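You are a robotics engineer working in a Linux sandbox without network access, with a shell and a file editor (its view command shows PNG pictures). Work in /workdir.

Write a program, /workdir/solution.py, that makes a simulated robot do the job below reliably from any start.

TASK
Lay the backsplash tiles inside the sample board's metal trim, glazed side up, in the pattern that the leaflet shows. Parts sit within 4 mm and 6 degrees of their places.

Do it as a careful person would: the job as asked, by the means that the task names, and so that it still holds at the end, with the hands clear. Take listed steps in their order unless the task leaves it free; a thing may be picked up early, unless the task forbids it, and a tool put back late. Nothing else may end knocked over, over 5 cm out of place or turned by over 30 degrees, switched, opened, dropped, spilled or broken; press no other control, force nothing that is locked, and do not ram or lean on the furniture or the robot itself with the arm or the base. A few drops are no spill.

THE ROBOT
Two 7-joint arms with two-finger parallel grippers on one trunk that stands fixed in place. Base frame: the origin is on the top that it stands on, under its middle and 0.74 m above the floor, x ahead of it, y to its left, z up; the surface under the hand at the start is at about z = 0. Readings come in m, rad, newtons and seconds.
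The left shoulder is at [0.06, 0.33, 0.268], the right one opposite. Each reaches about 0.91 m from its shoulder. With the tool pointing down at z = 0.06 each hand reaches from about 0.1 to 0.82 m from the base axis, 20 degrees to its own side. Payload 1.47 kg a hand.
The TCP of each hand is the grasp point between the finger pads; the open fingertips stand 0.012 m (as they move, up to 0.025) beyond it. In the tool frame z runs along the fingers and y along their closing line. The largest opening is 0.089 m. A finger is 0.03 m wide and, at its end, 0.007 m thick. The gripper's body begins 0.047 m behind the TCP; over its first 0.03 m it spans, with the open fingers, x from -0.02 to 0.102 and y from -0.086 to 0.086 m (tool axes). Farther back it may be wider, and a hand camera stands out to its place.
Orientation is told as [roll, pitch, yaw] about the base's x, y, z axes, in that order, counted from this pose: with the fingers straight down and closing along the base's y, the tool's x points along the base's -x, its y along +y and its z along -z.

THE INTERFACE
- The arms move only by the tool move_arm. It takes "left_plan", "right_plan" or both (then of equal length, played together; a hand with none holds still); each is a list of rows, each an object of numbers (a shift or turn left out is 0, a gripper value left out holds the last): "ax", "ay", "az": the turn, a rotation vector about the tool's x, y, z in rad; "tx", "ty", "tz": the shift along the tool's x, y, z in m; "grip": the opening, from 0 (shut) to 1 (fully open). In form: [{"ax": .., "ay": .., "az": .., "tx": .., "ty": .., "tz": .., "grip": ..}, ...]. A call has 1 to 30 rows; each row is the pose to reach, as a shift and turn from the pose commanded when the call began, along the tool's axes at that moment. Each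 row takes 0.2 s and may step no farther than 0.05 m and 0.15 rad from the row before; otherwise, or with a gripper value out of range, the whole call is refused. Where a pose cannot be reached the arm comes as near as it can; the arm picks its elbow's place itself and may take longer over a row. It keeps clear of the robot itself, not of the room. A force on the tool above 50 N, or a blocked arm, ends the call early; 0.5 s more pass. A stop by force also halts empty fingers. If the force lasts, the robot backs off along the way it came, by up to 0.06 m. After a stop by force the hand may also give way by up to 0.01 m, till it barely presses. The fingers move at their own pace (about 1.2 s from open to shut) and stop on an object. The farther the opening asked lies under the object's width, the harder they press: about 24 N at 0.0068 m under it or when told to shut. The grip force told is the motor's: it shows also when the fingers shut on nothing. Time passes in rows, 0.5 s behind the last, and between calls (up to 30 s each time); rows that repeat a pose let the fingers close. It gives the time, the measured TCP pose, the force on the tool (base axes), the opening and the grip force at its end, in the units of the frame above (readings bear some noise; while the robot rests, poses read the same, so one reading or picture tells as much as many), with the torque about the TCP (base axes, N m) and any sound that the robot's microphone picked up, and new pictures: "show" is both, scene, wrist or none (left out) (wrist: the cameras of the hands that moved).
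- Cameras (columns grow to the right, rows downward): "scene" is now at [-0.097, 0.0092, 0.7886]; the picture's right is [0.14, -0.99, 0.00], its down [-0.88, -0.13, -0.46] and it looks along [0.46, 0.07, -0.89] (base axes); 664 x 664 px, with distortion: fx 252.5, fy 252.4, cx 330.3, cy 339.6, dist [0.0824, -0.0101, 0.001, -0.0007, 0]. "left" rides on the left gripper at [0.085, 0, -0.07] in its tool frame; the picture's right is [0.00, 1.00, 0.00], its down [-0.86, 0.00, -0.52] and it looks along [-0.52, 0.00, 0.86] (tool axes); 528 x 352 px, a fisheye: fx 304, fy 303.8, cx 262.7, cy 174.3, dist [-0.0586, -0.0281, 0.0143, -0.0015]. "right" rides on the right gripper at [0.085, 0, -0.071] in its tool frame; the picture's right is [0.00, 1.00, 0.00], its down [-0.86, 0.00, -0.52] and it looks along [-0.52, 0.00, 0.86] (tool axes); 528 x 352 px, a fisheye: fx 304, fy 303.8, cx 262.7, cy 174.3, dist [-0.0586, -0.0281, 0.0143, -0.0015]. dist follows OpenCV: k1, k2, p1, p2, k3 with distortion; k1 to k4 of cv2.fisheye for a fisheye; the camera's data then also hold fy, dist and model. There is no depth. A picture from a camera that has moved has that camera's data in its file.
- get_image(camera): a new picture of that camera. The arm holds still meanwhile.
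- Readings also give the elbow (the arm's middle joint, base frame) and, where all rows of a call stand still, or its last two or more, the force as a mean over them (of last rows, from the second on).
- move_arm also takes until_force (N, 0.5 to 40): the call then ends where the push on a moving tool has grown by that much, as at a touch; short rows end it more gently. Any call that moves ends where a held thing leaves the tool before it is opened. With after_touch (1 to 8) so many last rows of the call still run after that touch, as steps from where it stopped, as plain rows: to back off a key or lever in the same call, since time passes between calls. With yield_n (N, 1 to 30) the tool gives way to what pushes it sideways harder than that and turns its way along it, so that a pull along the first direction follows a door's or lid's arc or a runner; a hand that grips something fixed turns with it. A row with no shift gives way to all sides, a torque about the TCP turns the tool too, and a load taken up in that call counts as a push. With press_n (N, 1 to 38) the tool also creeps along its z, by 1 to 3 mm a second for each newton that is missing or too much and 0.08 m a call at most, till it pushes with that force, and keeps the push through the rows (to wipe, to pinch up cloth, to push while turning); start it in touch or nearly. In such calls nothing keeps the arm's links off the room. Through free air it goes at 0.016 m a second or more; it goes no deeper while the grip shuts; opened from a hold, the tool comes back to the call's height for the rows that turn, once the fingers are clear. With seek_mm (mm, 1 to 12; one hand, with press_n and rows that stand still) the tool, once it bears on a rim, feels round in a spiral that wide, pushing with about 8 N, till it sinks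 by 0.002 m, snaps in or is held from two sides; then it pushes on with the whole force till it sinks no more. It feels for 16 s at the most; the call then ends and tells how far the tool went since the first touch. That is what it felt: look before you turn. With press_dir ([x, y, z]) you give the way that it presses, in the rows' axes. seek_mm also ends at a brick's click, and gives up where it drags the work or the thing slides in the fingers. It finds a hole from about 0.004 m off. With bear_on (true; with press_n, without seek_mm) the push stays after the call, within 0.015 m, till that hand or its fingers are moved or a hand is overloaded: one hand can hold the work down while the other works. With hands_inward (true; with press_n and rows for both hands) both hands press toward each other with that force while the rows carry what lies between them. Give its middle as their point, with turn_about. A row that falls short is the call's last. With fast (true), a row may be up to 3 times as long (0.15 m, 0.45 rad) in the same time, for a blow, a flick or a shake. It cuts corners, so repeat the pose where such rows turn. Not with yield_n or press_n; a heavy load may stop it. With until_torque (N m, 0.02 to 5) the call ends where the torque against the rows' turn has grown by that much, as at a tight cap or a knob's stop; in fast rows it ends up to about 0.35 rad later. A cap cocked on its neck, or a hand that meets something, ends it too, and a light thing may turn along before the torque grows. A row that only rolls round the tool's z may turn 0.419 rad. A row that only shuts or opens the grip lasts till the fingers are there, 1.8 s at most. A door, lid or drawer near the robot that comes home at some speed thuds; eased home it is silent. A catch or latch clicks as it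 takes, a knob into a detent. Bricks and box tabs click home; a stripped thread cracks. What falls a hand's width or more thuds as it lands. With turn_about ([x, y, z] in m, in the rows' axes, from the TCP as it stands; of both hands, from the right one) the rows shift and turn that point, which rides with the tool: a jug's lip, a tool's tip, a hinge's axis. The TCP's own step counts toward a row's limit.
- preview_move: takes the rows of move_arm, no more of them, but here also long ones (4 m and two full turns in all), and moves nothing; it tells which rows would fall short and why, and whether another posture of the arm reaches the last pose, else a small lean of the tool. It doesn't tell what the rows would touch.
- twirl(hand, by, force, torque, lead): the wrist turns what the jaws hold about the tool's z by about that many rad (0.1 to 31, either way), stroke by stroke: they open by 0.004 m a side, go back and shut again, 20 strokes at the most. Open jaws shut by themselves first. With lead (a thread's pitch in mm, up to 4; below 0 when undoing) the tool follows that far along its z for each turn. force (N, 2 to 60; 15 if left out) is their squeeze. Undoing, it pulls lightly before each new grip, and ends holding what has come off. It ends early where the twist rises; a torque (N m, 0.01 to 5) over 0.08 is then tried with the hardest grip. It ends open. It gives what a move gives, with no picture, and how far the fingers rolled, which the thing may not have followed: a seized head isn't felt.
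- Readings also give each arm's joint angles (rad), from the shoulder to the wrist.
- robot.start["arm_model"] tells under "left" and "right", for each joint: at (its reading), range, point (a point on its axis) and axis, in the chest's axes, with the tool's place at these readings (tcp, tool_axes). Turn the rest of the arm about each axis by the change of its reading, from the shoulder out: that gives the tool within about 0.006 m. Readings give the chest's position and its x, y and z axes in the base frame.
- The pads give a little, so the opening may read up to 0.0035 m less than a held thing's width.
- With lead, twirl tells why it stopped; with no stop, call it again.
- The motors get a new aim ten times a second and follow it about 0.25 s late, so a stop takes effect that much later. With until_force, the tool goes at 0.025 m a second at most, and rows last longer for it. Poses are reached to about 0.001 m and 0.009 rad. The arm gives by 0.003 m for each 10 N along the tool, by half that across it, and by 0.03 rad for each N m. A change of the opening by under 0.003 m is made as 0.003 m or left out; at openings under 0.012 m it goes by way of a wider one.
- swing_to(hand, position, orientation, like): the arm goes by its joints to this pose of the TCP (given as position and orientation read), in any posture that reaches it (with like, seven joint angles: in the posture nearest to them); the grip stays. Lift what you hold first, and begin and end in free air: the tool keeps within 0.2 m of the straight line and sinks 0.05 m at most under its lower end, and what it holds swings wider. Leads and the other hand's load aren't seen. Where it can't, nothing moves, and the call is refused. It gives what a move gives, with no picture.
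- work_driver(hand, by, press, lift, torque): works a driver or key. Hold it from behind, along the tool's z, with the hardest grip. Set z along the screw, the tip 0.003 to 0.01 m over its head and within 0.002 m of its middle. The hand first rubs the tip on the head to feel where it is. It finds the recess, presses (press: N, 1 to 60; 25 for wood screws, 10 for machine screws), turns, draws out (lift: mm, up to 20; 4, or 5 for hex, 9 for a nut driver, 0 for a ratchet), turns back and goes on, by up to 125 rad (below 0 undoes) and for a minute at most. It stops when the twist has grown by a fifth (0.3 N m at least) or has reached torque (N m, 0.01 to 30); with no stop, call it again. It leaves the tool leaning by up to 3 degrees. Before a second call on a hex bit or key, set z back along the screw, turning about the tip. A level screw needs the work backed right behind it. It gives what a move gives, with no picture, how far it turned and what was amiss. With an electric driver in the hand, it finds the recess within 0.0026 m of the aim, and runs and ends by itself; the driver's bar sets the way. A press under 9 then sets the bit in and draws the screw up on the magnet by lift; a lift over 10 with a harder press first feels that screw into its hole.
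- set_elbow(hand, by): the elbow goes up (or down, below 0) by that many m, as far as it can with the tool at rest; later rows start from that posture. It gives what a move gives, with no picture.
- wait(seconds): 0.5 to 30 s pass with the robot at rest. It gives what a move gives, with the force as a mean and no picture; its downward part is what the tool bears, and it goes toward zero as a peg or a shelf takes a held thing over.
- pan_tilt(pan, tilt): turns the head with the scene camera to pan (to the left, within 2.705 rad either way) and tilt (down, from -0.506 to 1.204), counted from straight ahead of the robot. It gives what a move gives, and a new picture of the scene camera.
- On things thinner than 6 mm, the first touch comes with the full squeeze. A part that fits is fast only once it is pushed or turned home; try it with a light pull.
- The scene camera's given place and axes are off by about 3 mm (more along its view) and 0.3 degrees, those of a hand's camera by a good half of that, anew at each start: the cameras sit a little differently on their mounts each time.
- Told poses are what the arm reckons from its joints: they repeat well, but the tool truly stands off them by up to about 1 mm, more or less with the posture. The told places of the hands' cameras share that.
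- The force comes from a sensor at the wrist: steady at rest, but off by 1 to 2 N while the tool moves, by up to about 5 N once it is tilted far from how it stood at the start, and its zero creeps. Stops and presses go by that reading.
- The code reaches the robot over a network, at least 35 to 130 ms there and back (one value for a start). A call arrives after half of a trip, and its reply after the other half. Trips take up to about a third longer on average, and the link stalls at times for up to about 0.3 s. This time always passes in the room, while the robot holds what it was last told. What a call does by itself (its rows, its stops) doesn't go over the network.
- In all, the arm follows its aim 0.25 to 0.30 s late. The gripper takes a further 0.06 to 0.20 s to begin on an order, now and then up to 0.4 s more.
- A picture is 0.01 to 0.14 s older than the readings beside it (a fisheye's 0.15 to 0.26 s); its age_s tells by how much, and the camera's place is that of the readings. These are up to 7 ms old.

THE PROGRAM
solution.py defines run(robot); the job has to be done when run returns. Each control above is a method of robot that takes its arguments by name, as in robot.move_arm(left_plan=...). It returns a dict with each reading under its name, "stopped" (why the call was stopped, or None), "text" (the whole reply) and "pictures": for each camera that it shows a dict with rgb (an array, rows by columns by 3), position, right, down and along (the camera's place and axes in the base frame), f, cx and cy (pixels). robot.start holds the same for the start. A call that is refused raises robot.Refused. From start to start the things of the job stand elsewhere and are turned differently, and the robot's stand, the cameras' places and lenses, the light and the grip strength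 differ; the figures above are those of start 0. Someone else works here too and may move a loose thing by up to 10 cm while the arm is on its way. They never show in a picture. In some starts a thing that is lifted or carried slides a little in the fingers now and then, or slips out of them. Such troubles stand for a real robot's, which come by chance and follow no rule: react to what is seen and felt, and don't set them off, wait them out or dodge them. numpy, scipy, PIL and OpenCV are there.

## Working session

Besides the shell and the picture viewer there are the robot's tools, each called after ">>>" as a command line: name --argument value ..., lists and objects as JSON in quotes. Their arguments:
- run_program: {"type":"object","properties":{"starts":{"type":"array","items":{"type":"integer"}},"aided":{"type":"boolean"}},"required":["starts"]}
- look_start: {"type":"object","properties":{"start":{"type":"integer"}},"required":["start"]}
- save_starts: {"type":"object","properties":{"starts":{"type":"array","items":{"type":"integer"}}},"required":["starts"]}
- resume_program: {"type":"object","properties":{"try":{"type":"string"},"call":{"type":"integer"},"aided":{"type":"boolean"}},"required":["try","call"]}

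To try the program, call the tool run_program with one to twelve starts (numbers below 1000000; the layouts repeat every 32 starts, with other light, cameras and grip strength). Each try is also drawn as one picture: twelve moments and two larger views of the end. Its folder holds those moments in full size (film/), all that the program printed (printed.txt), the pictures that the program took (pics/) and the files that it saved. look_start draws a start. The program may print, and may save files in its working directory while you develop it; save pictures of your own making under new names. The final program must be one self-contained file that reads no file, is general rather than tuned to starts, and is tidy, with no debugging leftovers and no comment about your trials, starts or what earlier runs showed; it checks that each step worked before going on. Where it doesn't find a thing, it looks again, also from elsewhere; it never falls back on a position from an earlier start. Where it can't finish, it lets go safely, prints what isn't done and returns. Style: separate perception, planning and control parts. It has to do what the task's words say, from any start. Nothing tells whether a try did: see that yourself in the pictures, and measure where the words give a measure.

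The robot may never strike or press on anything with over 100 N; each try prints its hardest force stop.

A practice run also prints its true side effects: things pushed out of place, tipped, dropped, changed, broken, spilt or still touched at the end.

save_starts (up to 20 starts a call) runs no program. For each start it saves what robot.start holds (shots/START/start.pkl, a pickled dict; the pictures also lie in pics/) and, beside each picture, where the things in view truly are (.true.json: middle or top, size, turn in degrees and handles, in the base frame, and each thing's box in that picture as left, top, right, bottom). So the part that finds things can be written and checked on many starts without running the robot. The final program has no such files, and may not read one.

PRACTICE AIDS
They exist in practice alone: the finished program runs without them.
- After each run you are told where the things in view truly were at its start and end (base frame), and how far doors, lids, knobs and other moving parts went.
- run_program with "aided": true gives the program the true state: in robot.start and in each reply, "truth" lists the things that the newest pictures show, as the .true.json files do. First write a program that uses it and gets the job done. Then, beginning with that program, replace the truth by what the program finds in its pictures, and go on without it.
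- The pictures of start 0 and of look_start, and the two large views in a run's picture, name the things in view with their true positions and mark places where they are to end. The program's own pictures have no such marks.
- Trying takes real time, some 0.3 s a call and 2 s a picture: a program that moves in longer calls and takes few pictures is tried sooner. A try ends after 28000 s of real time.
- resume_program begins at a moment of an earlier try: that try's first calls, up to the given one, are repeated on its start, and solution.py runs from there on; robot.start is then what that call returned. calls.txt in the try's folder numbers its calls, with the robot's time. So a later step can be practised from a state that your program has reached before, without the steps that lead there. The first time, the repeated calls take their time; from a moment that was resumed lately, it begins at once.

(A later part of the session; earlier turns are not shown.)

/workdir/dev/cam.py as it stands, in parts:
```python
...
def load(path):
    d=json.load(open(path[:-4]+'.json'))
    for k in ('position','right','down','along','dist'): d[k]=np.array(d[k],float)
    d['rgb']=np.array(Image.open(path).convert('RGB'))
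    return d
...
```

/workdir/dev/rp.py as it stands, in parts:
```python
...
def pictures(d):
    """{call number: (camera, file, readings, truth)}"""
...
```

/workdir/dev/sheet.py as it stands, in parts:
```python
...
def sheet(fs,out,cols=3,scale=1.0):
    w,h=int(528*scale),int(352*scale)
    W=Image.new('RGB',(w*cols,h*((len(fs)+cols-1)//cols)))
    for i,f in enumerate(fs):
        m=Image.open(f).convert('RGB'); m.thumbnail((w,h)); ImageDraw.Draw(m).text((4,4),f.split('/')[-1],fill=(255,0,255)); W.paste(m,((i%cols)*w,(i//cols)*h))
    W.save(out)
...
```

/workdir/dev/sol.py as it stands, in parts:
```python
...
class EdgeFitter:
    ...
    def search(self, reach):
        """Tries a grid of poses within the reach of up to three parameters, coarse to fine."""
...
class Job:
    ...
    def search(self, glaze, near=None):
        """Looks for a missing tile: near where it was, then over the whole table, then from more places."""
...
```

View /workdir/runs/024_start102/film.png

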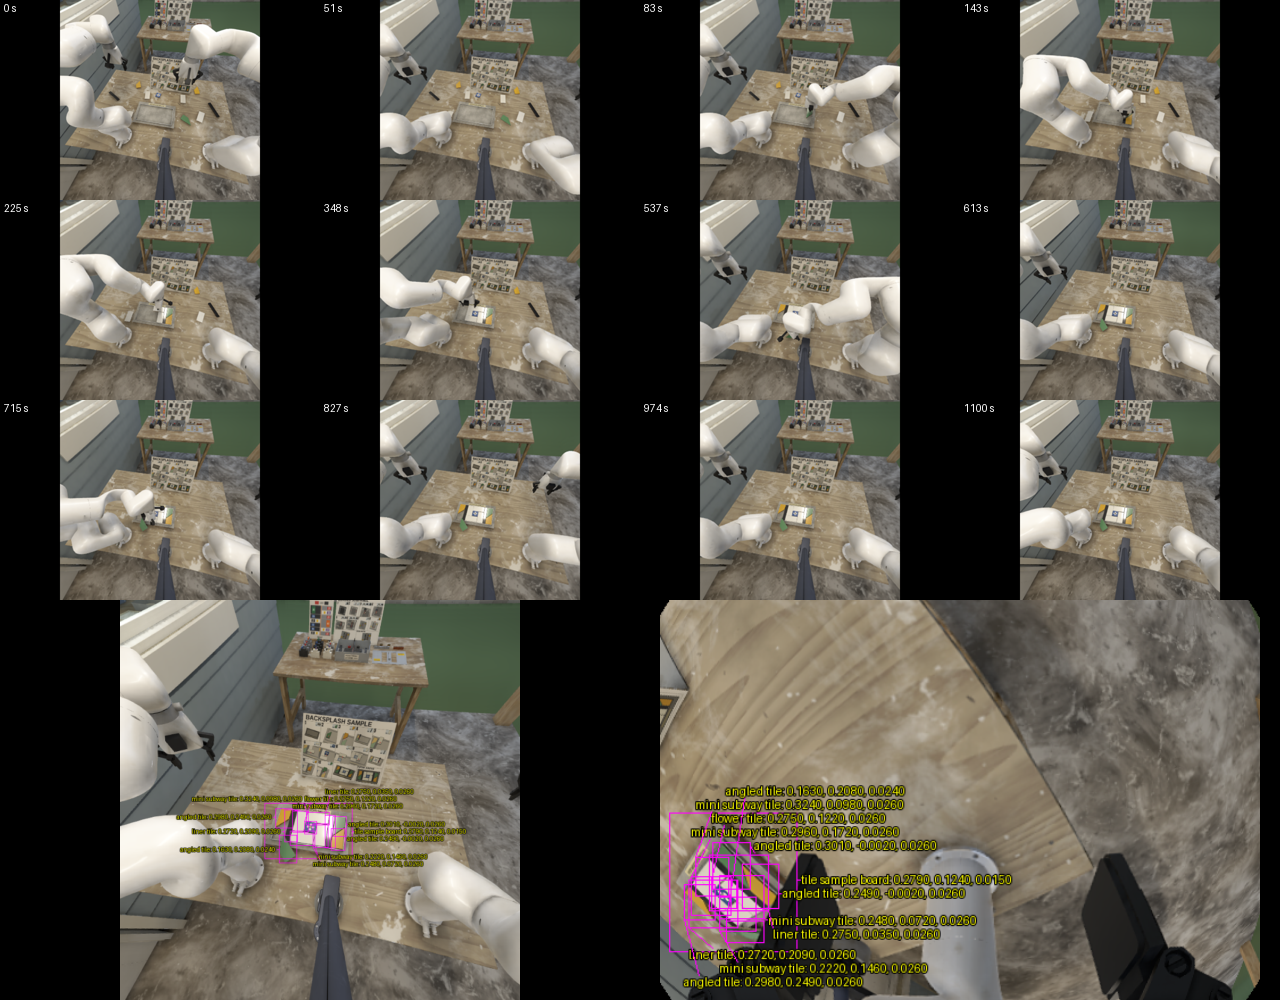

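```bash
cd /workdir/dev; cat > t37.py <<'E'
from rp import *
d='../keep/r24/102';P=pictures(d)
ims=[cv2.imread(P[n][1]) for n in (361,366,369,392)]
ims=[cv2.resize(i,None,fx=1.4,fy=1.4,interpolation=cv2.INTER_CUBIC) for i in ims]
cv2.imwrite('../pics/sheet.png',np.vstack([np.hstack(ims[i:i+2]) for i in (0,2)]))
E
python3 t37.py; cat p2b_find.py
```

```text
# ----------------------------------------------------------------------------
# Perception: finding the board, the leaflet and the tiles
# ----------------------------------------------------------------------------

LEAST_QUALITY = 0.45


def ramp(value, start, end):
    return np.clip((value - start) / (end - start), 0, 1)


def likeness(kind, colour):
    """How much colours look like a kind of tile, or like the board, from 0 to 1."""
    light, red, blue = np.moveaxis(colour, -1, 0)
    plain = ramp(red, -0.35, -0.25) * ramp(blue, 0.02, 0.1) * ramp(blue, 0.5, 0.35)
    if kind.endswith(FACE_DOWN):
        return ramp(red + 0.45 * blue, 0.02, 0.05) * ramp(np.abs(blue), 0.16, 0.08) * ramp(light, -0.7, -0.5)
    if kind == "green":
        return ramp(red, -0.12, -0.3) * ramp(blue, 0.25, 0.1)
    if kind == "yellow":
        return ramp(blue, -0.12, -0.4) * ramp(red, -0.22, -0.08)
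    if kind.startswith("liner"):
        return np.maximum(ramp(light, -0.25, -0.7) * ramp(np.hypot(red, blue - 0.1), 0.4, 0.28),
                          0.6 * plain * ramp(light, 0.15, -0.15))
    if kind == "white":
        return plain * ramp(light, -0.15, 0.5)
    if kind == "flower":
        return ramp(blue, 0.2, 0.38) * ramp(red, -0.08, -0.18)
    return ramp(np.hypot(red, blue), 0.05, 0.12)


def wood_colour(view):
    """The colour of the bare table in this view."""
    colour, seen = view.colours(at_height(area_points(box(0.1, -0.55, 0.55, 0.55), 0.01), 0.0))
    colour = colour[seen] + view.wood
    return np.median(colour[colour[:, 2] < np.percentile(colour[:, 2], 60)], axis=0)


class Chart:
    """The colours on a rectangle in the xy plane of a frame, as one view shows them."""

    def __init__(self, view, plane, area, cell):
        low, high = area.min(axis=0), area.max(axis=0)
        self.cell = cell
        self.points = np.moveaxis(np.mgrid[low[0]:high[0]:cell, low[1]:high[1]:cell], 0, -1)
        flat_points = np.dstack([self.points, np.zeros(self.points.shape[:2])])
        self.colour, self.seen = view.colours(apply(plane, flat_points))

    def peaks(self, scores, apart, count, least):
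        size = 2 * int(apart / self.cell) + 1
        cells = np.argwhere((scores == cv2.dilate(scores, np.ones((size, size)))) & (scores > least))
        return sorted(map(tuple, cells), key=lambda cell: -scores[cell])[:count]

    def blobs(self, kind, outline, symmetry, count, least=0.2):
        """Where an outline holds more of a kind's colour than its surroundings: x, y and yaw, best first."""
        seen = self.seen.astype(np.float32)
        like = likeness(kind, self.colour).astype(np.float32) * seen + 0.3 * (1 - seen)
        margin = 3.5 * self.cell
        half = int((np.linalg.norm(outline, axis=1).max() + margin) / self.cell) + 1
        offsets = np.moveaxis(np.mgrid[-half:half + 1, -half:half + 1], 0, -1) * self.cell
        yaws = np.arange(0, 2 * np.pi / symmetry, 2.6 / half)
        scores = []
        for yaw in yaws:
            out = outside_by(footprint(flat(0, 0, 0, yaw), outline), offsets)
            inside = (out < 0) & (out > (-0.009 if kind == "flower" else -0.03))
            around = (out > 0.5 * self.cell) & (out < margin)
            scores.append(cv2.filter2D(like, -1, (inside / inside.sum() - around / around.sum()).astype(np.float32)))
        best, which = np.max(scores, axis=0), np.argmax(scores, axis=0)
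        return [(*self.points[cell], yaws[which[cell]]) for cell in self.peaks(best, 0.02, count, least)]


def planar(shift, turn, height=0.0, tilt=0.0):
    """Sizes for the six parameters of a pose on the table."""
    return [shift, shift, height, tilt, tilt, turn]


def board_yaws(pose):
    """The board's pose, and the one with its label on the other side of the same plate."""
    return pose, pose @ flat(0, PLATE[:, 1].min() + PLATE[:, 1].max(), 0, np.pi)


def find_board(views, blockers=()):
    middle = PLATE.mean(axis=0)
    fits = []
    for view in views:
        for x, y, yaw in Chart(view, flat(0, 0, PLATE_TOP), SEARCHED, 0.006).blobs("board", PLATE - middle, 2, 3, 0.3):
            for pose in board_yaws(flat(x, y, 0, yaw) @ flat(*-middle)):
                fitter = EdgeFitter([view], BOARD_EDGES, pose, planar(0.01, 0.1), blockers)
                fit = fitter.search(planar(0.012, 0.06)).refine()
                if np.isnan(fit.support[8:12]).sum() <= 1:
                    fits.append((np.nanmean(fit.support[:16]) + label_contrast(view, fit.pose), fit.pose))
    score, pose = max(fits, key=lambda fit: fit[0], default=(0, None))
    return pose if score > 0.5 else None


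def label_contrast(view, board):
    """How much yellower the label's place is than the rim across from it."""
    blues = []
    for y in (LABEL[:, 1].mean(), (TRIM_OUTSIDE[:, 1].max() + PLATE[:, 1].max()) / 2):
        colour, seen = view.colours(apply(board, [(x, y, PLATE_TOP) for x in np.linspace(-0.07, 0.07, 15)]))
        blues.append(np.median(colour[seen, 2]) if seen.any() else np.nan)
    return float(np.clip(np.nan_to_num(blues[1] - blues[0]), -0.15, 0.15))


def plan_picture(cell):
    """The finished board as the leaflet prints it from above."""
    shades = {"green": (-0.6, -0.4, -0.1), "yellow": (-0.2, 0.3, -0.7), "liner": (-1.2, -0.05, 0.1),
              "white": (0.0, -0.05, 0.05), "flower": (-0.4, -0.25, 0.4)}
    points = np.moveaxis(np.mgrid[-0.185:0.185:cell, -0.12:0.12:cell], 0, -1)
    picture = np.zeros((*points.shape[:2], 3), np.float32) + np.float32((0.15, -0.05, 0.1))
    picture[outside_by(PLATE, points) < 0] = (-0.7, -0.05, 0.1)
    for slot in PATTERN:
        picture[outside_by(footprint(slot_pose(slot), KINDS[slot.kind].outline), points) < 0.0005] = shades[slot.kind]
    return cv2.GaussianBlur(picture, (0, 0), 0.8)


def find_leaflet(view):
    """Finds the leaflet by its plan, which has to show the pattern that is going to be laid."""
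    cell = 0.002
    plan = plan_picture(cell / LEAFLET_PLAN_SCALE)
    plan_at = apply(SHEET, (*LEAFLET_PLAN_AT, 0.0))
    fits = []
    for yaw in np.radians([-90, -75, -105]):
        plane = flat(0.55, 0, 0, yaw) @ SHEET
        chart = Chart(view, plane, box(-0.6, -0.2, 0.6, 0.3), cell)
        scores = cv2.matchTemplate(chart.colour, plan, cv2.TM_CCOEFF_NORMED)
        for row, column in chart.peaks(scores, 0.04, 2, 0.5):
            middle = chart.points[row + plan.shape[0] // 2, column + plan.shape[1] // 2]
            point = view.at_level(apply(plane, (*middle, 0)), plan_at[2])
            guess = flat(*point[:2], 0, yaw) @ flat(*-plan_at[:2])
            fit = EdgeFitter([view], LEAFLET_EDGES, guess, planar(0.02, 0.2)).search(planar(0.025, 0.14)).refine()
            fits.append((fit.quality + scores[row, column], shifted(fit.pose, point - apply(fit.pose, plan_at))))
    score, pose = max(fits, key=lambda fit: fit[0], default=(0, None))
    return pose if score > 1.0 else None


def find_table(view):
    """The table's outline: the searched area, cut off at both sides where the wood ends."""
    chart = Chart(view, np.eye(4), box(0.3, SEARCHED[0, 1], 0.7, SEARCHED[2, 1]), 0.005)
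    wooden = ((0.55 - likeness("board", chart.colour)) * chart.seen).sum(axis=0)
    ys = chart.points[0, :, 1]
    right, left = (ys[outward][np.cumsum(wooden[outward]).argmax()]
                   for outward in (np.flatnonzero(ys < -0.35)[::-1], np.flatnonzero(ys > 0.35)))
    return box(SEARCHED[0, 0], right, SEARCHED[2, 0], left)


def glaze_mark(view, kind, pose):
    """From 0 to 1, how well the place of a tile's face is seen and has its colour."""
    outline = KINDS[kind].outline
    points = area_points(inset(outline, 0.003), 0.004)
    if kind == "flower":
        points = points[outside_by(outline, points) > -0.009]
    colour, seen = view.colours(apply(pose, at_height(points, 0.0)))
    if seen.mean() < 0.4:
        return 0.0
    return float(ramp(np.percentile(likeness(kind, colour[seen]), 65), 0.0, 0.3) * (0.7 + 0.3 * seen.mean()))


def judge_tile(view, kind, fit):
    """The fitted tile with a mark from 0 to 1 for its edges and its colour together."""
    edges = np.fmax.reduce(fit.support.reshape(-1, 4)[:2])
    unseen = np.isnan(edges).sum()
    if unseen > 1:
        return Tile(kind, fit.pose, 0.0)
    weakest = np.nanmean(edges) if KINDS[kind].lie == ON_EDGE else np.nanmin(edges)
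    mark = (np.nanmean(edges) + weakest) / 2 * glaze_mark(view, kind, fit.pose)
    return Tile(kind, fit.pose, float(mark * 0.8 ** unseen))


def resting_pose(kind, pose, supports):
    """How a tile over this place lies on what is under it."""
    outline = inset(KINDS[kind].outline, 0.0007)
    place = flat(*pose[:2, 3], 0, yaw_of(pose))
    points = np.vstack([rim_points(outline, 0.002), area_points(outline, 0.006)])
    heights = np.zeros(len(points))
    for solid in supports:
        heights = np.maximum(heights, solid.top * (outside_by(solid.outline, footprint(place, points)) < 0))
    if np.ptp(heights) < 0.001:
        return shifted(place, (0, 0, heights.max() + KINDS[kind].height))
    slope_x, slope_y, level = linprog([*KINDS[kind].middle, 1], -at_height(points, 1.0), -heights,
                                      bounds=[(-0.6, 0.6), (-0.6, 0.6), (0, 1)]).x
    return place @ frame((0, 0, level + KINDS[kind].height), (np.arctan(slope_y), -np.arctan(slope_x), 0))


def redness_beside(view, pose):
    """How red the +x side of a tile on its edge is. Such a tile's frame has the unglazed back there."""
    colour, _ = view.colours(apply(pose, [(THICKNESS / 2, y, 0) for y in np.linspace(-0.06, 0.06, 25)]))
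    return np.median(colour[:, 1])


def resting_poses(kind, guess, supports):
    """The ways in which a tile could lie near a guess, each with a weight for how likely it is."""
    near = [solid for solid in supports if gap_between(Tile(kind, guess).outline, solid.outline) < 0.006]
    offsets = 0.0035 * np.array([(0, 0), *disc((0, 0), 1.0)[::2]])[:7 if near else 1]
    rests = [resting_pose(kind, shifted(guess, (*offset, 0)), near) for offset in offsets]
    ways = [(rest, 0.9 if tilt_of(rest) > 0.02 else 1.0) for rest in rests]
    if tilt_of(rests[0]) > 0.02 > tilt_of(guess) and guess[2, 3] > THICKNESS + 0.005:
        ways.append((levelled(guess, max(solid.top for solid in near) + KINDS[kind].height), 0.7))
    distinct = []
    for rest, weight in ways:
        if all(abs(rest[2, 3] - other[2, 3]) > 0.002 or np.linalg.norm(turn_between(rest, other)) > 0.05
               for other, _ in distinct):
            distinct.append((rest, weight))
    return distinct


def locate_tile(view, kind, guess, supports, shift=0.006, turn=0.1):
    """Fits a tile near a guess, in each way that it could lie there."""
    tiles = []
    for rest, weight in resting_poses(kind, guess, supports):
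        start = frame(view.at_level(guess[:3, 3], rest[2, 3]), rest[:3, :3])
        leaning = tilt_of(rest) > 0.02
        fitter = EdgeFitter([view], tile_edges(kind), start, planar(0.01, 0.2, 0.001, 0.02 * leaning))
        tile = judge_tile(view, kind, fitter.search(planar(shift, turn)).refine((2.0, 1.5, 1.0, 0.7)))
        tile.pose[:3, 3] = view.at_level(tile.pose[:3, 3], (tile.pose if leaning else rest)[2, 3])
        tile.quality *= weight
        if tile.lie == ON_EDGE:
            tile.pose = max(alike_poses(kind, tile.pose), key=lambda pose: redness_beside(view, pose))
            tile.quality *= 0.8 * ramp(redness_beside(view, tile.pose), 0.01, 0.035)
        tiles.append(tile)
    return max(tiles, key=lambda tile: tile.quality)


def confirms(found, tile):
    """Whether a fit shows the tile. One that lies unmoved on the bare table may have an edge lost in glare."""
    unmoved = found.top < THICKNESS + 0.001 and distance(found.pose, tile.pose) < 0.004
    return found.quality > LEAST_QUALITY * (0.75 if unmoved else 1.0)


def spot_tiles(view, kinds, area, scene, dropped):
    """Candidates for loose tiles of these kinds within an area. Dropped ones may lie on anything."""
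    plate, fixed = footprint(scene.board, PLATE), replace(scene, loose=[]).supports()
    layers = [(THICKNESS, fixed * dropped, lambda tile: outside_by(plate, tile.pose[:2, 3]) > 0.01),
              (2 * THICKNESS, scene.supports(), lambda tile: any(map(tile.lies_on, scene.loose))),
              (LAID_TOP + 0.005, fixed, lambda tile: outside_by(plate, tile.pose[:2, 3]) < 0.04)]
    found = []
    for height, supports, is_possible in layers if dropped else layers[:1]:
        chart = Chart(view, flat(0, 0, height), area, 0.003)
        for kind in kinds:
            shape = KINDS[kind]
            is_square = shape.symmetry == 4
            for x, y, yaw in chart.blobs(kind, shape.outline, shape.symmetry, 10 if kind == "white" else 5):
                guess = Tile(kind, flat(x, y, height, yaw))
                in_upright = any(outside_by(solid.outline, guess.pose[:2, 3]) < 0 for solid in scene.uprights())
                if is_possible(guess) and not in_upright and not any(
                        tile.glaze == guess.glaze and distance(tile.pose, guess.pose) < 0.012
                        for tile in scene.laid_tiles() + scene.loose):
                    found.append(locate_tile(view, kind, guess.pose, supports, turn=0.2 if is_square else 0.1))
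    for tile in found:
        tile.quality *= 0.7 ** sum(old.kind == tile.kind and np.linalg.norm((old.pose - tile.pose)[:3, 3]) < 0.008
                                   for old in scene.refuted)
    return found


def choose_tiles(candidates, wanted, known=()):
    """The best candidates that aren't each other or a known tile, no more of each glaze than wanted."""
    chosen = []
    for tile in sorted(candidates, key=lambda tile: -tile.quality):
        same = any(gap_between(tile.outline, other.outline) < -0.012 and abs(tile.top - other.top) < 0.007
                   or tile.glaze == other.glaze and distance(tile.pose, other.pose) < 0.02
                   for other in [*chosen, *known])
        enough = sum(other.glaze == tile.glaze for other in chosen) >= wanted[tile.glaze]
        if tile.quality > LEAST_QUALITY and not same and not enough:
            chosen.append(tile)
    return chosen
```

View /workdir/pics/sheet.png

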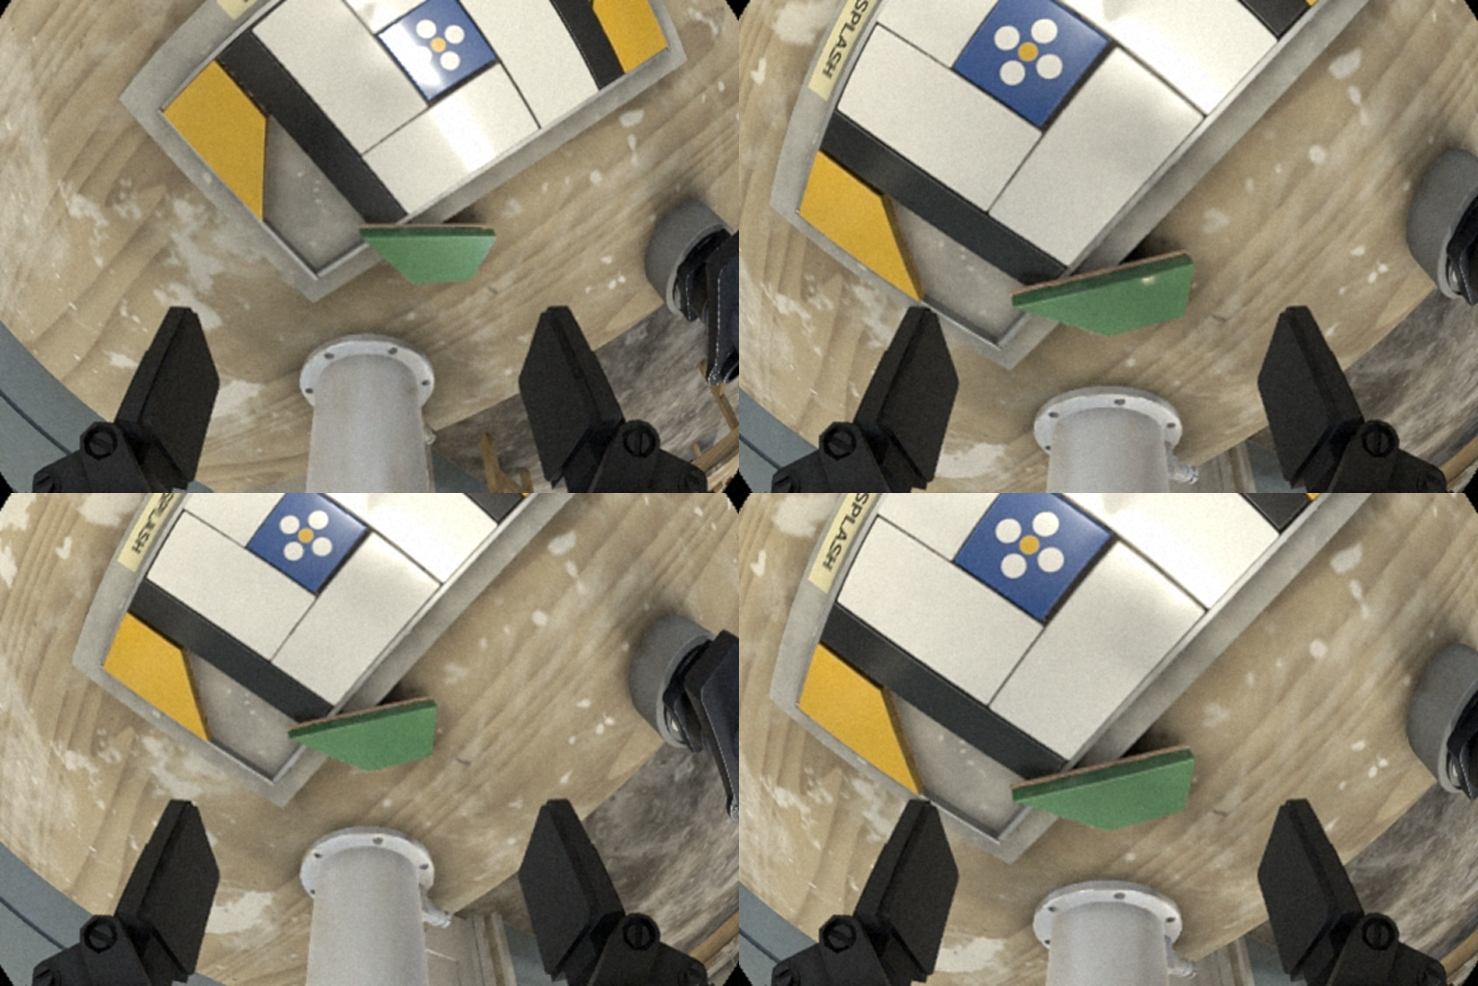

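```bash
cd /workdir; sed -n 175,318p dev/p1_model.py
```

```text
    return float(np.linalg.norm(a[:2, 3] - b[:2, 3]))


def sides(outline):
    """Start, end and outward normal of each side of a counter-clockwise outline."""
    ends = np.roll(outline, -1, axis=0)
    along = ends - outline
    along /= np.linalg.norm(along, axis=1, keepdims=True)
    return outline, ends, np.column_stack([along[:, 1], -along[:, 0]])


def outside_by(outline, points):
    """How far points lie outside a convex outline (below 0: inside)."""
    starts, _, normals = sides(outline)
    return (points[..., :2] @ normals.T - (starts * normals).sum(axis=1)).max(axis=-1)


def gap_between(a, b, shifts=np.zeros(2)):
    """Width of the best separating strip between convex outlines (below 0: they overlap), a being shifted."""
    def one_way(p, q, moved):
        starts, _, normals = sides(p)
        return ((q @ normals.T).min(axis=0) - (starts * normals).sum(axis=1) + moved @ normals.T).max(axis=-1)
    return np.maximum(one_way(a, b, -shifts), one_way(b, a, shifts))


def inset(outline, by):
    starts, _, normals = sides(outline)
    levels = (starts * normals).sum(axis=1) - by
    return np.array([np.linalg.solve(normals[[i - 1, i]], levels[[i - 1, i]]) for i in range(len(outline))])


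def disc(centre, radius):
    angles = np.arange(12) * np.pi / 6
    return np.asarray(centre) + radius * np.column_stack([np.cos(angles), np.sin(angles)])


def rim_points(outline, step):
    return np.vstack([np.linspace(a, b, int(np.linalg.norm(b - a) / step) + 1, endpoint=False)
                      for a, b, _ in zip(*sides(outline))])


def area_points(outline, step):
    low, high = outline.min(axis=0), outline.max(axis=0)
    low = low + (high - low) % step / 2
    grid = np.mgrid[low[0]:high[0]:step, low[1]:high[1]:step].reshape(2, -1).T
    return grid[outside_by(outline, grid) < 1e-9]


def slot_pose(slot, shift=(0.0, 0.0)):
    return flat(slot.x + shift[0], slot.y + shift[1], LAID_TOP, slot.yaw)


def alike_poses(kind, pose):
    """The poses in which a tile of this kind covers the same place."""
    symmetry = KINDS[kind].symmetry
    return [pose @ flat(0, 0, 0, 2 * np.pi * turn / symmetry) for turn in range(symmetry)]


def nearest_alike(kind, pose, near):
    return min(alike_poses(kind, pose), key=lambda alike: abs(wrap(yaw_of(alike) - yaw_of(near))))


@dataclass(eq=False)
class Tile:
    """A tile, with the holds and the number of drags that were tried on it."""
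    kind: str
    pose: np.ndarray
    quality: float = 1.0
    holds: list = field(default_factory=list)
    drags: int = 0

    @property
    def glaze(self):
        return KINDS[self.kind].glaze

    @property
    def lie(self):
        return KINDS[self.kind].lie

    @property
    def outline(self):
        return footprint(self.pose, KINDS[self.kind].outline)

    @property
    def corners(self):
        kind = KINDS[self.kind]
        return apply(self.pose, np.vstack([at_height(kind.outline, 0.0), at_height(kind.outline, -kind.height)]))

    @property
    def top(self):
        return float(self.corners[:, 2].max())

    def lies_on(self, other):
        return gap_between(self.outline, other.outline) < -0.002 and self.top > other.top + 0.005


Solid = namedtuple("Solid", "outline top")


@dataclass
class Scene:
    """What is known to stand on the table.

    "laid" holds the laid tiles' poses on the board, by slot. "refuted" lists tiles that weren't
    there on a closer look.
    """
    board: np.ndarray
    leaflet: np.ndarray
    table: np.ndarray
    feet: list
    loose: list = field(default_factory=list)
    laid: dict = field(default_factory=dict)
    refuted: list = field(default_factory=list)

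    @property
    def wall(self):
        return self.table[:, 1].max() + WALL_GAP

    def from_feet(self, tile):
        """How far a tile lies from the nearer arm's foot."""
        return min(np.linalg.norm(tile.pose[:2, 3] - self.feet, axis=1))

    def laid_tiles(self):
        return [Tile(PATTERN[index].kind, self.board @ pose) for index, pose in self.laid.items()]

    def laid_outlines(self, without=None):
        """The laid tiles' outlines in the board's frame."""
        return [Tile(PATTERN[index].kind, pose).outline for index, pose in self.laid.items() if index != without]

    def supports(self, without=None):
        """What a tile can lie on, apart from the table."""
        return ([Solid(footprint(self.board, PLATE), PLATE_TOP)]
                + [Solid(footprint(self.board, bar), TRIM_TOP) for bar in TRIM_BARS]
                + [Solid(tile.outline, tile.top) for tile in self.laid_tiles() + self.loose if tile is not without])

    def uprights(self):
        stand = footprint(self.leaflet, box(-LEAFLET_WIDTH / 2, 0, LEAFLET_WIDTH / 2, LEAFLET_DEPTH))
        outlines = [stand, disc((0, 0), TRUNK_FOOT_RADIUS), *(disc(foot, ARM_FOOT_RADIUS) for foot in self.feet)]
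        return [Solid(outline, LAID_TOP) for outline in outlines]

    def solids(self, without=None):
        return self.supports(without) + self.uprights()
```

```bash
cd /workdir; awk '/^fill 6/,0' keep/r24/119/trace.txt | grep -v -E 'set_elbow|swing_to|REFUSED|-> \.$|settle|refit_board|peek|  search|  lose' | sed -E 's/stopped in row [0-9]+ \((left|right) hand\): the force on the tool changed.*got/touch/' | cut -c1-170 | head -130
```

```text
fill 6
 carry right Carry right white(292.8 -350.3 12.0 | 136.20 t0.0)q0.98 hold(0.0 0.0 18.6 | -90.00 t0.0) o0.063 c0.00 to(406.6 -124.2 32.0 | -179.81 t0.0) slot 6
  pick right white(292.8 -350.3 12.0 | 136.20 t0.0)q0.98 [(0.0 0.0 18.6 | -90.00 t0.0), 0.063, 0.0]
   #175 picture right t 240.0
   update white (292.8 -350.3 12.0 | 136.20 t0.0) -> white(294.1 -351.7 12.0 | 135.91 t0.0)q0.91 on board 
  -> (-0.6 0.0 19.5 | -90.00 t0.0)
  insert right white(294.1 -351.7 12.0 | 135.91 t0.0)q0.98 (-0.6 0.0 19.5 | -90.00 t0.0) 6
   #182 picture right t 250.5
   refit_held . white (407.1 -124.8 58.3 | -179.73 t0.1) -> (405.4 -123.3 59.1 | -179.84 t0.1)
   entry [2.1 0. ] after []
  -> [(0.8 -1.7 18.7 | -89.89 t0.0), True]
  seat right white(294.1 -351.7 12.0 | 135.91 t0.0)q0.98 (0.8 -1.7 18.7 | -89.89 t0.0) 6
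   #190 picture right t 257.7
   refit_held . white (401.6 -127.5 37.0 | 179.59 t0.4) -> (401.7 -127.3 37.2 | 179.66 t0.4)
   #195 stop: touch [0.4044, -0.1249, 0.054] F [0.3, -0.3, 0.9] T [0.05, 0.05, 0.01] w 0.0 []
   #197 picture right t 266.1
   update white (402.4 -124.2 32.0 | 179.66 t0.0) -> white(402.0 -124.0 32.0 | 179.78 t0.0)q0.95 on board (23.5 50.5 32.0 | -89.93 t0.0)
 drag right Drag right white(402.0 -124.0 32.0 | 179.78 t0.0)q0.98 touch(402.0 -125.5 56.4 | 120.84 t0.0) by [ 0.0005 -0.0001]
  #200 stop: touch [0.4019, -0.1257, 0.0542] F [0.2, -0.1, 0.4] T [0.03, 0.03, 0.01] w 0.0 []
  #201 stop: None [0.4022, -0.1256, 0.0541] F [-2.5, -1.8, 7.8] T [0.03, 0.1, 0.0] w 0.0 []
  #202 stop: None [0.4021, -0.1256, 0.0541] F [-0.4, -0.7, 6.2] T [0.03, 0.07, 0.02] w 0.0 []
   #206 picture right t 294.9
  update white (402.1 -124.1 32.0 | 179.78 t0.0) -> white(402.2 -123.2 32.0 | 179.86 t0.0)q0.90 on board (22.8 50.6 32.0 | -89.85 t0.0)
 drag right Drag right white(402.2 -123.2 32.0 | 179.86 t0.0)q0.98 touch(402.2 -124.7 56.4 | 120.92 t0.0) by [ 0.0004 -0.0008]
  #209 stop: touch [0.4023, -0.1246, 0.054] F [0.1, -0.5, 0.7] T [0.09, 0.06, 0.01] w 0.0 []
  #210 stop: None [0.4025, -0.1247, 0.0539] F [-2.3, -0.3, 6.3] T [0.02, 0.15, 0.0] w 0.0 []
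  #211 stop: None [0.4038, -0.1199, 0.0541] F [-2.1, -1.3, 6.7] T [0.06, 0.12, 0.02] w 0.0 []
   #215 picture right t 325.0
  update white (403.8 -118.4 32.0 | 179.86 t0.0) -> white(405.2 -120.5 37.0 | 176.48 t6.4)q0.63 on board (20.0 53.7 37.0 | -93.23 t6.4)
 carry right Carry right white(405.2 -120.5 37.0 | 176.48 t6.4)q0.98 hold(0.0 -24.0 18.6 | -90.00 t0.0) o0.063 c0.36 to(401.6 -125.5 32.0 | 179.71 t0.0) slot 6
  pick right white(405.2 -120.5 37.0 | 176.48 t6.4)q0.98 [(0.0 -24.0 18.6 | -90.00 t0.0), 0.063, 0.36]
   #218 picture right t 328.4
   update white (405.2 -120.5 37.0 | 176.48 t6.4) -> white(401.3 -120.9 38.1 | -179.26 t7.8)q0.48 on board (20.4 49.7 38.1 | -88.97 t7.8)
   refute white(401.3 -120.9 38.1 | -179.26 t7.8)q0.98
       #225 picture right t 338.2
      choose_tiles  -> [white(403.6 -120.1 37.9 | 178.16 t7.4)q0.49]
     -> True
 carry right Carry right white(403.6 -120.1 37.9 | 178.16 t7.4)q0.49 hold(0.0 -24.0 18.6 | 90.00 t0.0) o0.063 c0.36 to(401.6 -125.5 32.0 | 179.71 t0.0) slot 6
  pick right white(403.6 -120.1 37.9 | 178.16 t7.4)q0.49 [(0.0 -24.0 18.6 | 90.00 t0.0), 0.063, 0.36]
   #228 picture right t 344.6
   update white (403.6 -120.1 37.9 | 178.16 t7.4) -> white(404.8 -120.5 40.7 | 179.57 t1.2)q0.27 on board (20.0 53.2 40.7 | -90.13 t1.2)
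   refute white(403.6 -120.1 37.9 | 178.16 t7.4)q0.49
       #231 picture right t 349.5
      choose_tiles  -> []
      #233 picture scene t 354.4
      #234 picture left t 354.4
      #235 picture right t 354.4
      choose_tiles  -> []
       #238 picture right t 362.3
      choose_tiles  -> []
       #244 picture left t 372.2
      choose_tiles  -> []
       #250 picture right t 381.3
      choose_tiles  -> []
       #254 picture left t 387.4
      choose_tiles  -> []
       #258 picture right t 393.0
      choose_tiles  -> []
       #265 picture left t 402.0
      choose_tiles  -> []
       #272 picture right t 409.7
      choose_tiles  -> []
       #276 picture right t 416.4
      choose_tiles  -> [white(407.6 -113.5 41.7 | 178.15 t3.5)q0.64]
     -> True
 carry right Carry right white(407.6 -113.5 41.7 | 178.15 t3.5)q0.64 hold(0.0 0.0 18.6 | 90.00 t0.0) o0.063 c0.00 to(401.6 -125.5 32.0 | 179.71 t0.0) slot 6
  pick right white(407.6 -113.5 41.7 | 178.15 t3.5)q0.64 [(0.0 0.0 18.6 | 90.00 t0.0), 0.063, 0.0]
   #279 picture right t 423.0
   update white (407.6 -113.5 41.7 | 178.15 t3.5) -> white(404.7 -120.8 41.1 | 179.79 t0.7)q0.28 on board (20.3 53.1 41.1 | -89.92 t0.7)
   refute white(407.6 -113.5 41.7 | 178.15 t3.5)q0.64
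       #282 picture right t 428.0
      choose_tiles  -> []
      #284 picture scene t 433.2
      #285 picture left t 433.2
      #286 picture right t 433.2
      choose_tiles  -> []
       #289 picture right t 442.1
      choose_tiles  -> []
       #296 picture left t 454.7
      choose_tiles  -> []
       #303 picture right t 466.2
      choose_tiles  -> []
       #309 picture left t 474.5
      choose_tiles  -> []
       #313 picture right t 480.0
      choose_tiles  -> []
       #320 picture left t 489.2
      choose_tiles  -> []
       #325 picture right t 494.9
      choose_tiles  -> []
       #328 picture right t 500.6
      choose_tiles  -> []
       #334 picture left t 512.4
      choose_tiles  -> []
       #338 picture right t 518.0
      choose_tiles  -> []
       #353 picture left t 534.9
      choose_tiles  -> []
       #367 picture right t 553.6
      choose_tiles  -> []
     -> False
 carry right Carry right white(425.2 -560.6 12.0 | 134.26 t0.0)q0.98 hold(0.0 0.0 18.6 | 90.00 t0.0) o0.063 c0.00 to(401.6 -125.5 32.0 | 179.71 t0.0) slot 6
  pick right white(425.2 -560.6 12.0 | 134.26 t0.0)q0.98 [(0.0 0.0 18.6 | 90.00 t0.0), 0.063, 0.0]
   #370 picture right t 559.6
   update white (425.2 -560.6 12.0 | 134.26 t0.0) -> white(430.5 -561.2 12.0 | 133.58 t0.0)q0.89 on board 
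  -> (0.1 0.0 18.8 | 90.00 t0.0)
  #375 stop: stopped in row 4 (right hand): the held thing left the tool; the commanded pose is now the measured one [0.429, -0.5543, 0.0767] F [0.2, -0.5, 0.2] T [0.07, 
  put_away right white(430.5 -561.2 12.0 | 133.58 t0.0)q0.98 (0.1 0.0 18.8 | 90.00 t0.0) [(430.5 -561.2 12.0 | 133.58 t0.0)]
      #379 picture right t 572.4
     choose_tiles  -> [white(426.9 -558.3 12.0 | 134.88 t0.0)q0.97]
    -> True
 carry right Carry right white(426.9 -558.3 12.0 | 134.88 t0.0)q0.97 hold(0.0 0.0 18.6 | -90.00 t0.0) o0.063 c0.00 to(401.6 -125.5 32.0 | 179.71 t0.0) slot 6
  pick right white(426.9 -558.3 12.0 | 134.88 t0.0)q0.97 [(0.0 0.0 18.6 | -90.00 t0.0), 0.063, 0.0]
   #382 picture right t 576.5
   update white (426.9 -558.3 12.0 | 134.88 t0.0) -> white(426.8 -559.4 12.0 | 134.93 t0.0)q0.94 on board 
   refute white(426.8 -559.4 12.0 | 134.93 t0.0)q0.97
       #389 picture right t 587.4
      choose_tiles  -> [white(455.4 -585.2 12.0 | 136.63 t0.0)q0.97]
     -> True
 carry right Carry right white(455.4 -585.2 12.0 | 136.63 t0.0)q0.97 hold(0.0 12.0 18.6 | 90.00 t0.0) o0.063 c0.18 to(401.6 -125.5 32.0 | 179.71 t0.0) slot 6
  pick right white(455.4 -585.2 12.0 | 136.63 t0.0)q0.97 [(0.0 12.0 18.6 | 90.00 t0.0), 0.063, 0.18]
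   #392 picture right t 592.3
   update white (455.4 -585.2 12.0 | 136.63 t0.0) -> white(456.2 -586.1 12.0 | 136.54 t0.0)q0.90 on board 
  -> (-12.1 0.0 19.0 | 90.00 t0.0)
  insert right white(456.2 -586.1 12.0 | 136.54 t0.0)q0.97 (-12.1 0.0 19.0 | 90.00 t0.0) 6
   #399 picture right t 604.0
   refit_held . white (401.2 -126.2 58.6 | 179.78 t0.3) -> (400.7 -124.7 58.2 | 179.79 t0.3)
   entry [2.1 0. ] after []
   #402 stop: stopped in row 1 (right hand): the held thing left the tool; the commanded pose is now the measured one [0.4032, -0.1394, 0.067] F [0.6, -0.2, 1.6] T [0.06,
   #404 stop: touch [0.4032, -0.1402, 0.0661] F [0.2, -0.1, 0.7] T [0.0, 0.06, 0.0] w 0.0 []
```

```bash
cd /workdir/dev; grep -n "^def lowest_fingertip" -A8 p1_model.py p3*.py | cut -d- -f3-; grep -n "^def tip_reach" -A5 p1_model.py; cat > t39.py <<'E'
import glob,re,collections,numpy as np
allz=[]
for f in sorted(glob.glob('../keep/r1[89]/*/trace.txt')+glob.glob('../keep/r2[034]/*/trace.txt')):
    L=open(f).read().split('\n');zs=[]
    for i,l in enumerate(L):
        if l.strip().startswith('seat '):
            j=i+1
            while L[j].startswith('   '):
                m=re.search(r'stop: .*got \[(.*?)\] F \[(.*?)\].* w 0.0 ',L[j])
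                if m:
                    z=float(m[1].split(',')[2])*1000-56.5;zs.append('%s%.1f'%(l.split()[1][0],z));allz.append((z,f[8:-10],l.split()[1],m[1],m[2]));break
                j+=1
    if min(float(z[1:]) for z in zs)<-1.3 or max(float(z[1:]) for z in zs)>1.3: print(f[8:-10],*zs)
z=np.array([a[0] for a in allz]);print(len(z),np.histogram(z,np.arange(-3,9,0.5)))
E
python3 t39.py
```

```text
p3b_steps.py:357:def lowest_fingertip(tool, opening):
    corners = box(-FINGER_WIDTH / 2, -opening / 2 - FINGER_THICKNESS, FINGER_WIDTH / 2, opening / 2 + FINGER_THICKNESS)
    return float(apply(tool, at_height(corners, tip_reach(opening)))[:, 2].min())


def release_pose(target, held, width):
    """The tool's pose that has the held tile over its target and the fingertips just over the target's face."""
    tool = target @ inverse(held)
    return shifted(tool, (0, 0, max(0.0, target[2, 3] + FINGER_CLEARANCE - lowest_fingertip(tool, width))))
107:def tip_reach(opening):
108-    return float(np.interp(opening, TIP_OPENINGS, TIP_REACHES))
109-
110-
111-def frame(position=(0, 0, 0), turn=(0, 0, 0)):
112-    """The pose with this position and this rotation (a rotation vector or a matrix)."""
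r24/119 l-0.4 l-0.3 l-0.2 l-0.2 l-0.4 l-0.4 r-2.5
611 (array([  0,   1,   0,   1,  34, 374, 186,  11,   4,   0,   0,   0,   0,
         0,   0,   0,   0,   0,   0,   0,   0,   0,   0]), array([-3. , -2.5, -2. , -1.5, -1. , -0.5,  0. ,  0.5,  1. ,  1.5,  2. ,
        2.5,  3. ,  3.5,  4. ,  4.5,  5. ,  5.5,  6. ,  6.5,  7. ,  7.5,
        8. ,  8.5]))
```

```bash
cd /workdir; grep -n -E 'calibrate_hand|^fill|stop:' keep/r24/119/trace.txt | sed -E 's/stopped in row [0-9]+ \((left|right) hand\): the force on the tool changed.*got/\1 touch/' | cut -c1-170 | head -50; cd dev; cat > t37.py <<'E'
from rp import *
d='../keep/r24/119';P=pictures(d)
L=json.load(open(d+'/log.json'))
for n in range(189,197): 
    c=L[n-1];r=c['reply'];print(n,c['name'],{k:v for k,v in c['args'].items() if 'plan' not in k},r.get('right_position'),r.get('right_orientation'),r.get('right_grip_width'),r.get('right_grasp_force'),r.get('right_wrist_force'))
ims=[cv2.imread(P[n][1]) for n in (190,197,206,215,218,228)]
ims=[cv2.resize(i,None,fx=1.3,fy=1.3,interpolation=cv2.INTER_CUBIC) for i in ims]
cv2.imwrite('../pics/sheet.png',np.vstack([np.hstack(ims[i:i+2]) for i in (0,2,4)]))
E
python3 t37.py
```

```text
18: calibrate_hand  -> Fit(355.7 -99.3 0.1 | -89.75 t0.0) mount [-2.1  1.6  3.9][ 0.1 -0.  -0. ] q0.82
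24: calibrate_hand  -> Fit(351.1 -99.4 0.0 | -90.36 t0.1) mount [-1.1  3.3  3.4][0.1 0.2 0.1] q0.77
34:fill 0
55:   #59 stop: left touch [0.3289, 0.0257, 0.0561] F [0.2, -0.7, 0.7] T [0.07, 0.01, 0.0] w 0.0 []
59:fill 1
72:   #76 stop: left touch [0.3965, 0.0252, 0.0577] F [-0.1, -0.3, -1.1] T [0.05, 0.03, 0.0] w 0.0488 []
79:   #83 stop: left touch [0.398, 0.0261, 0.0562] F [0.1, -0.1, -0.2] T [0.02, 0.0, -0.01] w 0.0 []
84:fill 2
104:   #107 stop: left touch [0.356, -0.0109, 0.0563] F [0.2, -0.1, -0.2] T [0.01, 0.02, -0.01] w 0.0 []
110:fill 3
129:   #128 stop: left touch [0.3822, -0.0481, 0.0563] F [0.0, -0.1, 0.1] T [0.02, 0.0, -0.01] w 0.0 []
136:fill 4
155:   #149 stop: left touch [0.3041, -0.0741, 0.0561] F [0.2, 0.1, 0.0] T [-0.01, 0.03, -0.01] w 0.0 []
161:fill 5
180:   #168 stop: left touch [0.3544, -0.0985, 0.0561] F [0.6, -0.2, 0.7] T [-0.01, 0.04, -0.01] w 0.0 []
187:fill 6
207:   #195 stop: right touch [0.4044, -0.1249, 0.054] F [0.3, -0.3, 0.9] T [0.05, 0.05, 0.01] w 0.0 []
211:  #200 stop: right touch [0.4019, -0.1257, 0.0542] F [0.2, -0.1, 0.4] T [0.03, 0.03, 0.01] w 0.0 []
212:  #201 stop: None [0.4022, -0.1256, 0.0541] F [-2.5, -1.8, 7.8] T [0.03, 0.1, 0.0] w 0.0 []
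213:  #202 stop: None [0.4021, -0.1256, 0.0541] F [-0.4, -0.7, 6.2] T [0.03, 0.07, 0.02] w 0.0 []
219:  #209 stop: right touch [0.4023, -0.1246, 0.054] F [0.1, -0.5, 0.7] T [0.09, 0.06, 0.01] w 0.0 []
220:  #210 stop: None [0.4025, -0.1247, 0.0539] F [-2.3, -0.3, 6.3] T [0.02, 0.15, 0.0] w 0.0 []
221:  #211 stop: None [0.4038, -0.1199, 0.0541] F [-2.1, -1.3, 6.7] T [0.06, 0.12, 0.02] w 0.0 []
386:  #375 stop: stopped in row 4 (right hand): the held thing left the tool; the commanded pose is now the measured one [0.429, -0.5543, 0.0767] F [0.2, -0.5, 0.2] T [0.
419:   #402 stop: stopped in row 1 (right hand): the held thing left the tool; the commanded pose is now the measured one [0.4032, -0.1394, 0.067] F [0.6, -0.2, 1.6] T [0
421:   #404 stop: right touch [0.4032, -0.1402, 0.0661] F [0.2, -0.1, 0.7] T [0.0, 0.06, 0.0] w 0.0 []
432:  #412 stop: right touch [0.4083, -0.1266, 0.0659] F [0.4, -0.4, 0.7] T [0.09, 0.04, 0.0] w 0.0 []
433:  #413 stop: None [0.4026, -0.1217, 0.0661] F [2.5, -1.3, 5.7] T [0.02, 0.09, 0.01] w 0.0 []
434:  #414 stop: None [0.404, -0.1178, 0.0659] F [-1.5, -0.3, 6.7] T [0.03, 0.1, -0.03] w 0.0 []
440:  #421 stop: right touch [0.4076, -0.12, 0.066] F [0.4, -0.1, 0.8] T [0.02, 0.04, 0.01] w 0.0 []
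441:  #422 stop: None [0.4035, -0.1233, 0.0659] F [1.7, 0.4, 6.6] T [0.07, 0.09, 0.01] w 0.0 []
442:  #423 stop: None [0.4065, -0.1187, 0.066] F [-1.6, 0.3, 6.3] T [-0.01, 0.1, 0.02] w 0.0 []
459:   #437 stop: right touch [0.4035, -0.1135, 0.0622] F [0.5, -0.5, -0.8] T [0.09, 0.06, 0.01] w 0.0488 []
465:   #442 stop: right touch [0.4023, -0.1131, 0.0617] F [0.2, -0.4, 0.3] T [0.03, 0.02, 0.02] w 0.0488 []
471:   #447 stop: right touch [0.4058, -0.1145, 0.0618] F [0.4, 0.2, 0.6] T [-0.02, 0.01, 0.03] w 0.0488 []
477:   #454 stop: right touch [0.4016, -0.1141, 0.0617] F [0.9, 0.0, -0.1] T [0.02, 0.1, 0.01] w 0.0488 []
483:   #460 stop: right touch [0.4053, -0.1142, 0.0617] F [0.4, 0.4, 0.4] T [-0.05, 0.04, 0.01] w 0.0488 []
489:   #469 stop: right touch [0.4035, -0.1148, 0.062] F [0.6, -0.2, 0.1] T [0.05, 0.05, 0.03] w 0.0488 []
492:   #472 stop: stopped in row 4 (right hand): the held thing left the tool; the commanded pose is now the measured one [0.4966, -0.1121, 0.077] F [0.7, 0.2, 0.3] T [-0
536:   #500 stop: right touch [0.4019, -0.1357, 0.0633] F [0.9, -0.4, 0.1] T [-0.02, 0.05, 0.01] w 0.0483 []
542:   #504 stop: right touch [0.4042, -0.1355, 0.0631] F [0.7, -0.2, -0.1] T [0.03, 0.04, 0.02] w 0.0483 []
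548:   #510 stop: right touch [0.3999, -0.1362, 0.063] F [0.6, 0.0, 0.3] T [-0.03, 0.02, 0.02] w 0.0483 []
554:   #517 stop: right touch [0.4037, -0.1363, 0.0635] F [0.6, -0.2, 0.1] T [0.02, 0.08, 0.0] w 0.0483 []
560:   #526 stop: right touch [0.4046, -0.1358, 0.0631] F [0.5, -0.3, 0.0] T [0.02, 0.06, 0.01] w 0.0483 []
566:   #530 stop: right touch [0.4014, -0.1364, 0.0637] F [0.6, -0.1, 0.4] T [0.0, 0.06, 0.01] w 0.0483 []
588:  #547 stop: right touch [0.403, -0.1213, 0.0543] F [0.3, 0.0, 0.2] T [0.0, 0.04, 0.01] w 0.0 []
589:  #548 stop: None [0.403, -0.1228, 0.0539] F [1.7, 2.1, 4.7] T [0.1, 0.09, 0.0] w 0.0 []
590:  #549 stop: None [0.4051, -0.1265, 0.0539] F [1.9, 1.5, 5.8] T [0.08, 0.05, -0.01] w 0.0 []
189 move_arm {'until_force': 2.5} [0.4032, -0.1283, 0.0557] [0.006, -0.005, -1.576] 0.0488 27.5 [0.1, -0.3, -0.7]
190 get_image {'camera': 'right'} None None None None None
191 move_arm {} [0.404, -0.1252, 0.0564] [-0.003, -0.004, -1.576] 0.0483 26.8 [0.2, -0.3, -1.1]
192 move_arm {} [0.4041, -0.1251, 0.0567] [-0.002, 0.0, -1.574] 0.0568 0.0 [0.4, -0.2, 0.5]
193 move_arm {} [0.4043, -0.1251, 0.0698] [-0.002, 0.0, -1.574] 0.0568 0.1 [0.3, -0.4, 0.1]
194 move_arm {} [0.4043, -0.1251, 0.0697] [-0.002, 0.0, -1.574] 0.0 23.3 [0.3, -0.2, 0.2]
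195 move_arm {'until_force': 2.5} [0.4044, -0.1249, 0.054] [-0.002, 0.0, -1.574] 0.0 21.9 [0.3, -0.3, 0.9]
196 move_arm {} [0.4037, -0.1249, 0.1255] [0.002, 0.002, -1.574] 0.0864 0.0 [0.4, -0.1, 0.2]
```

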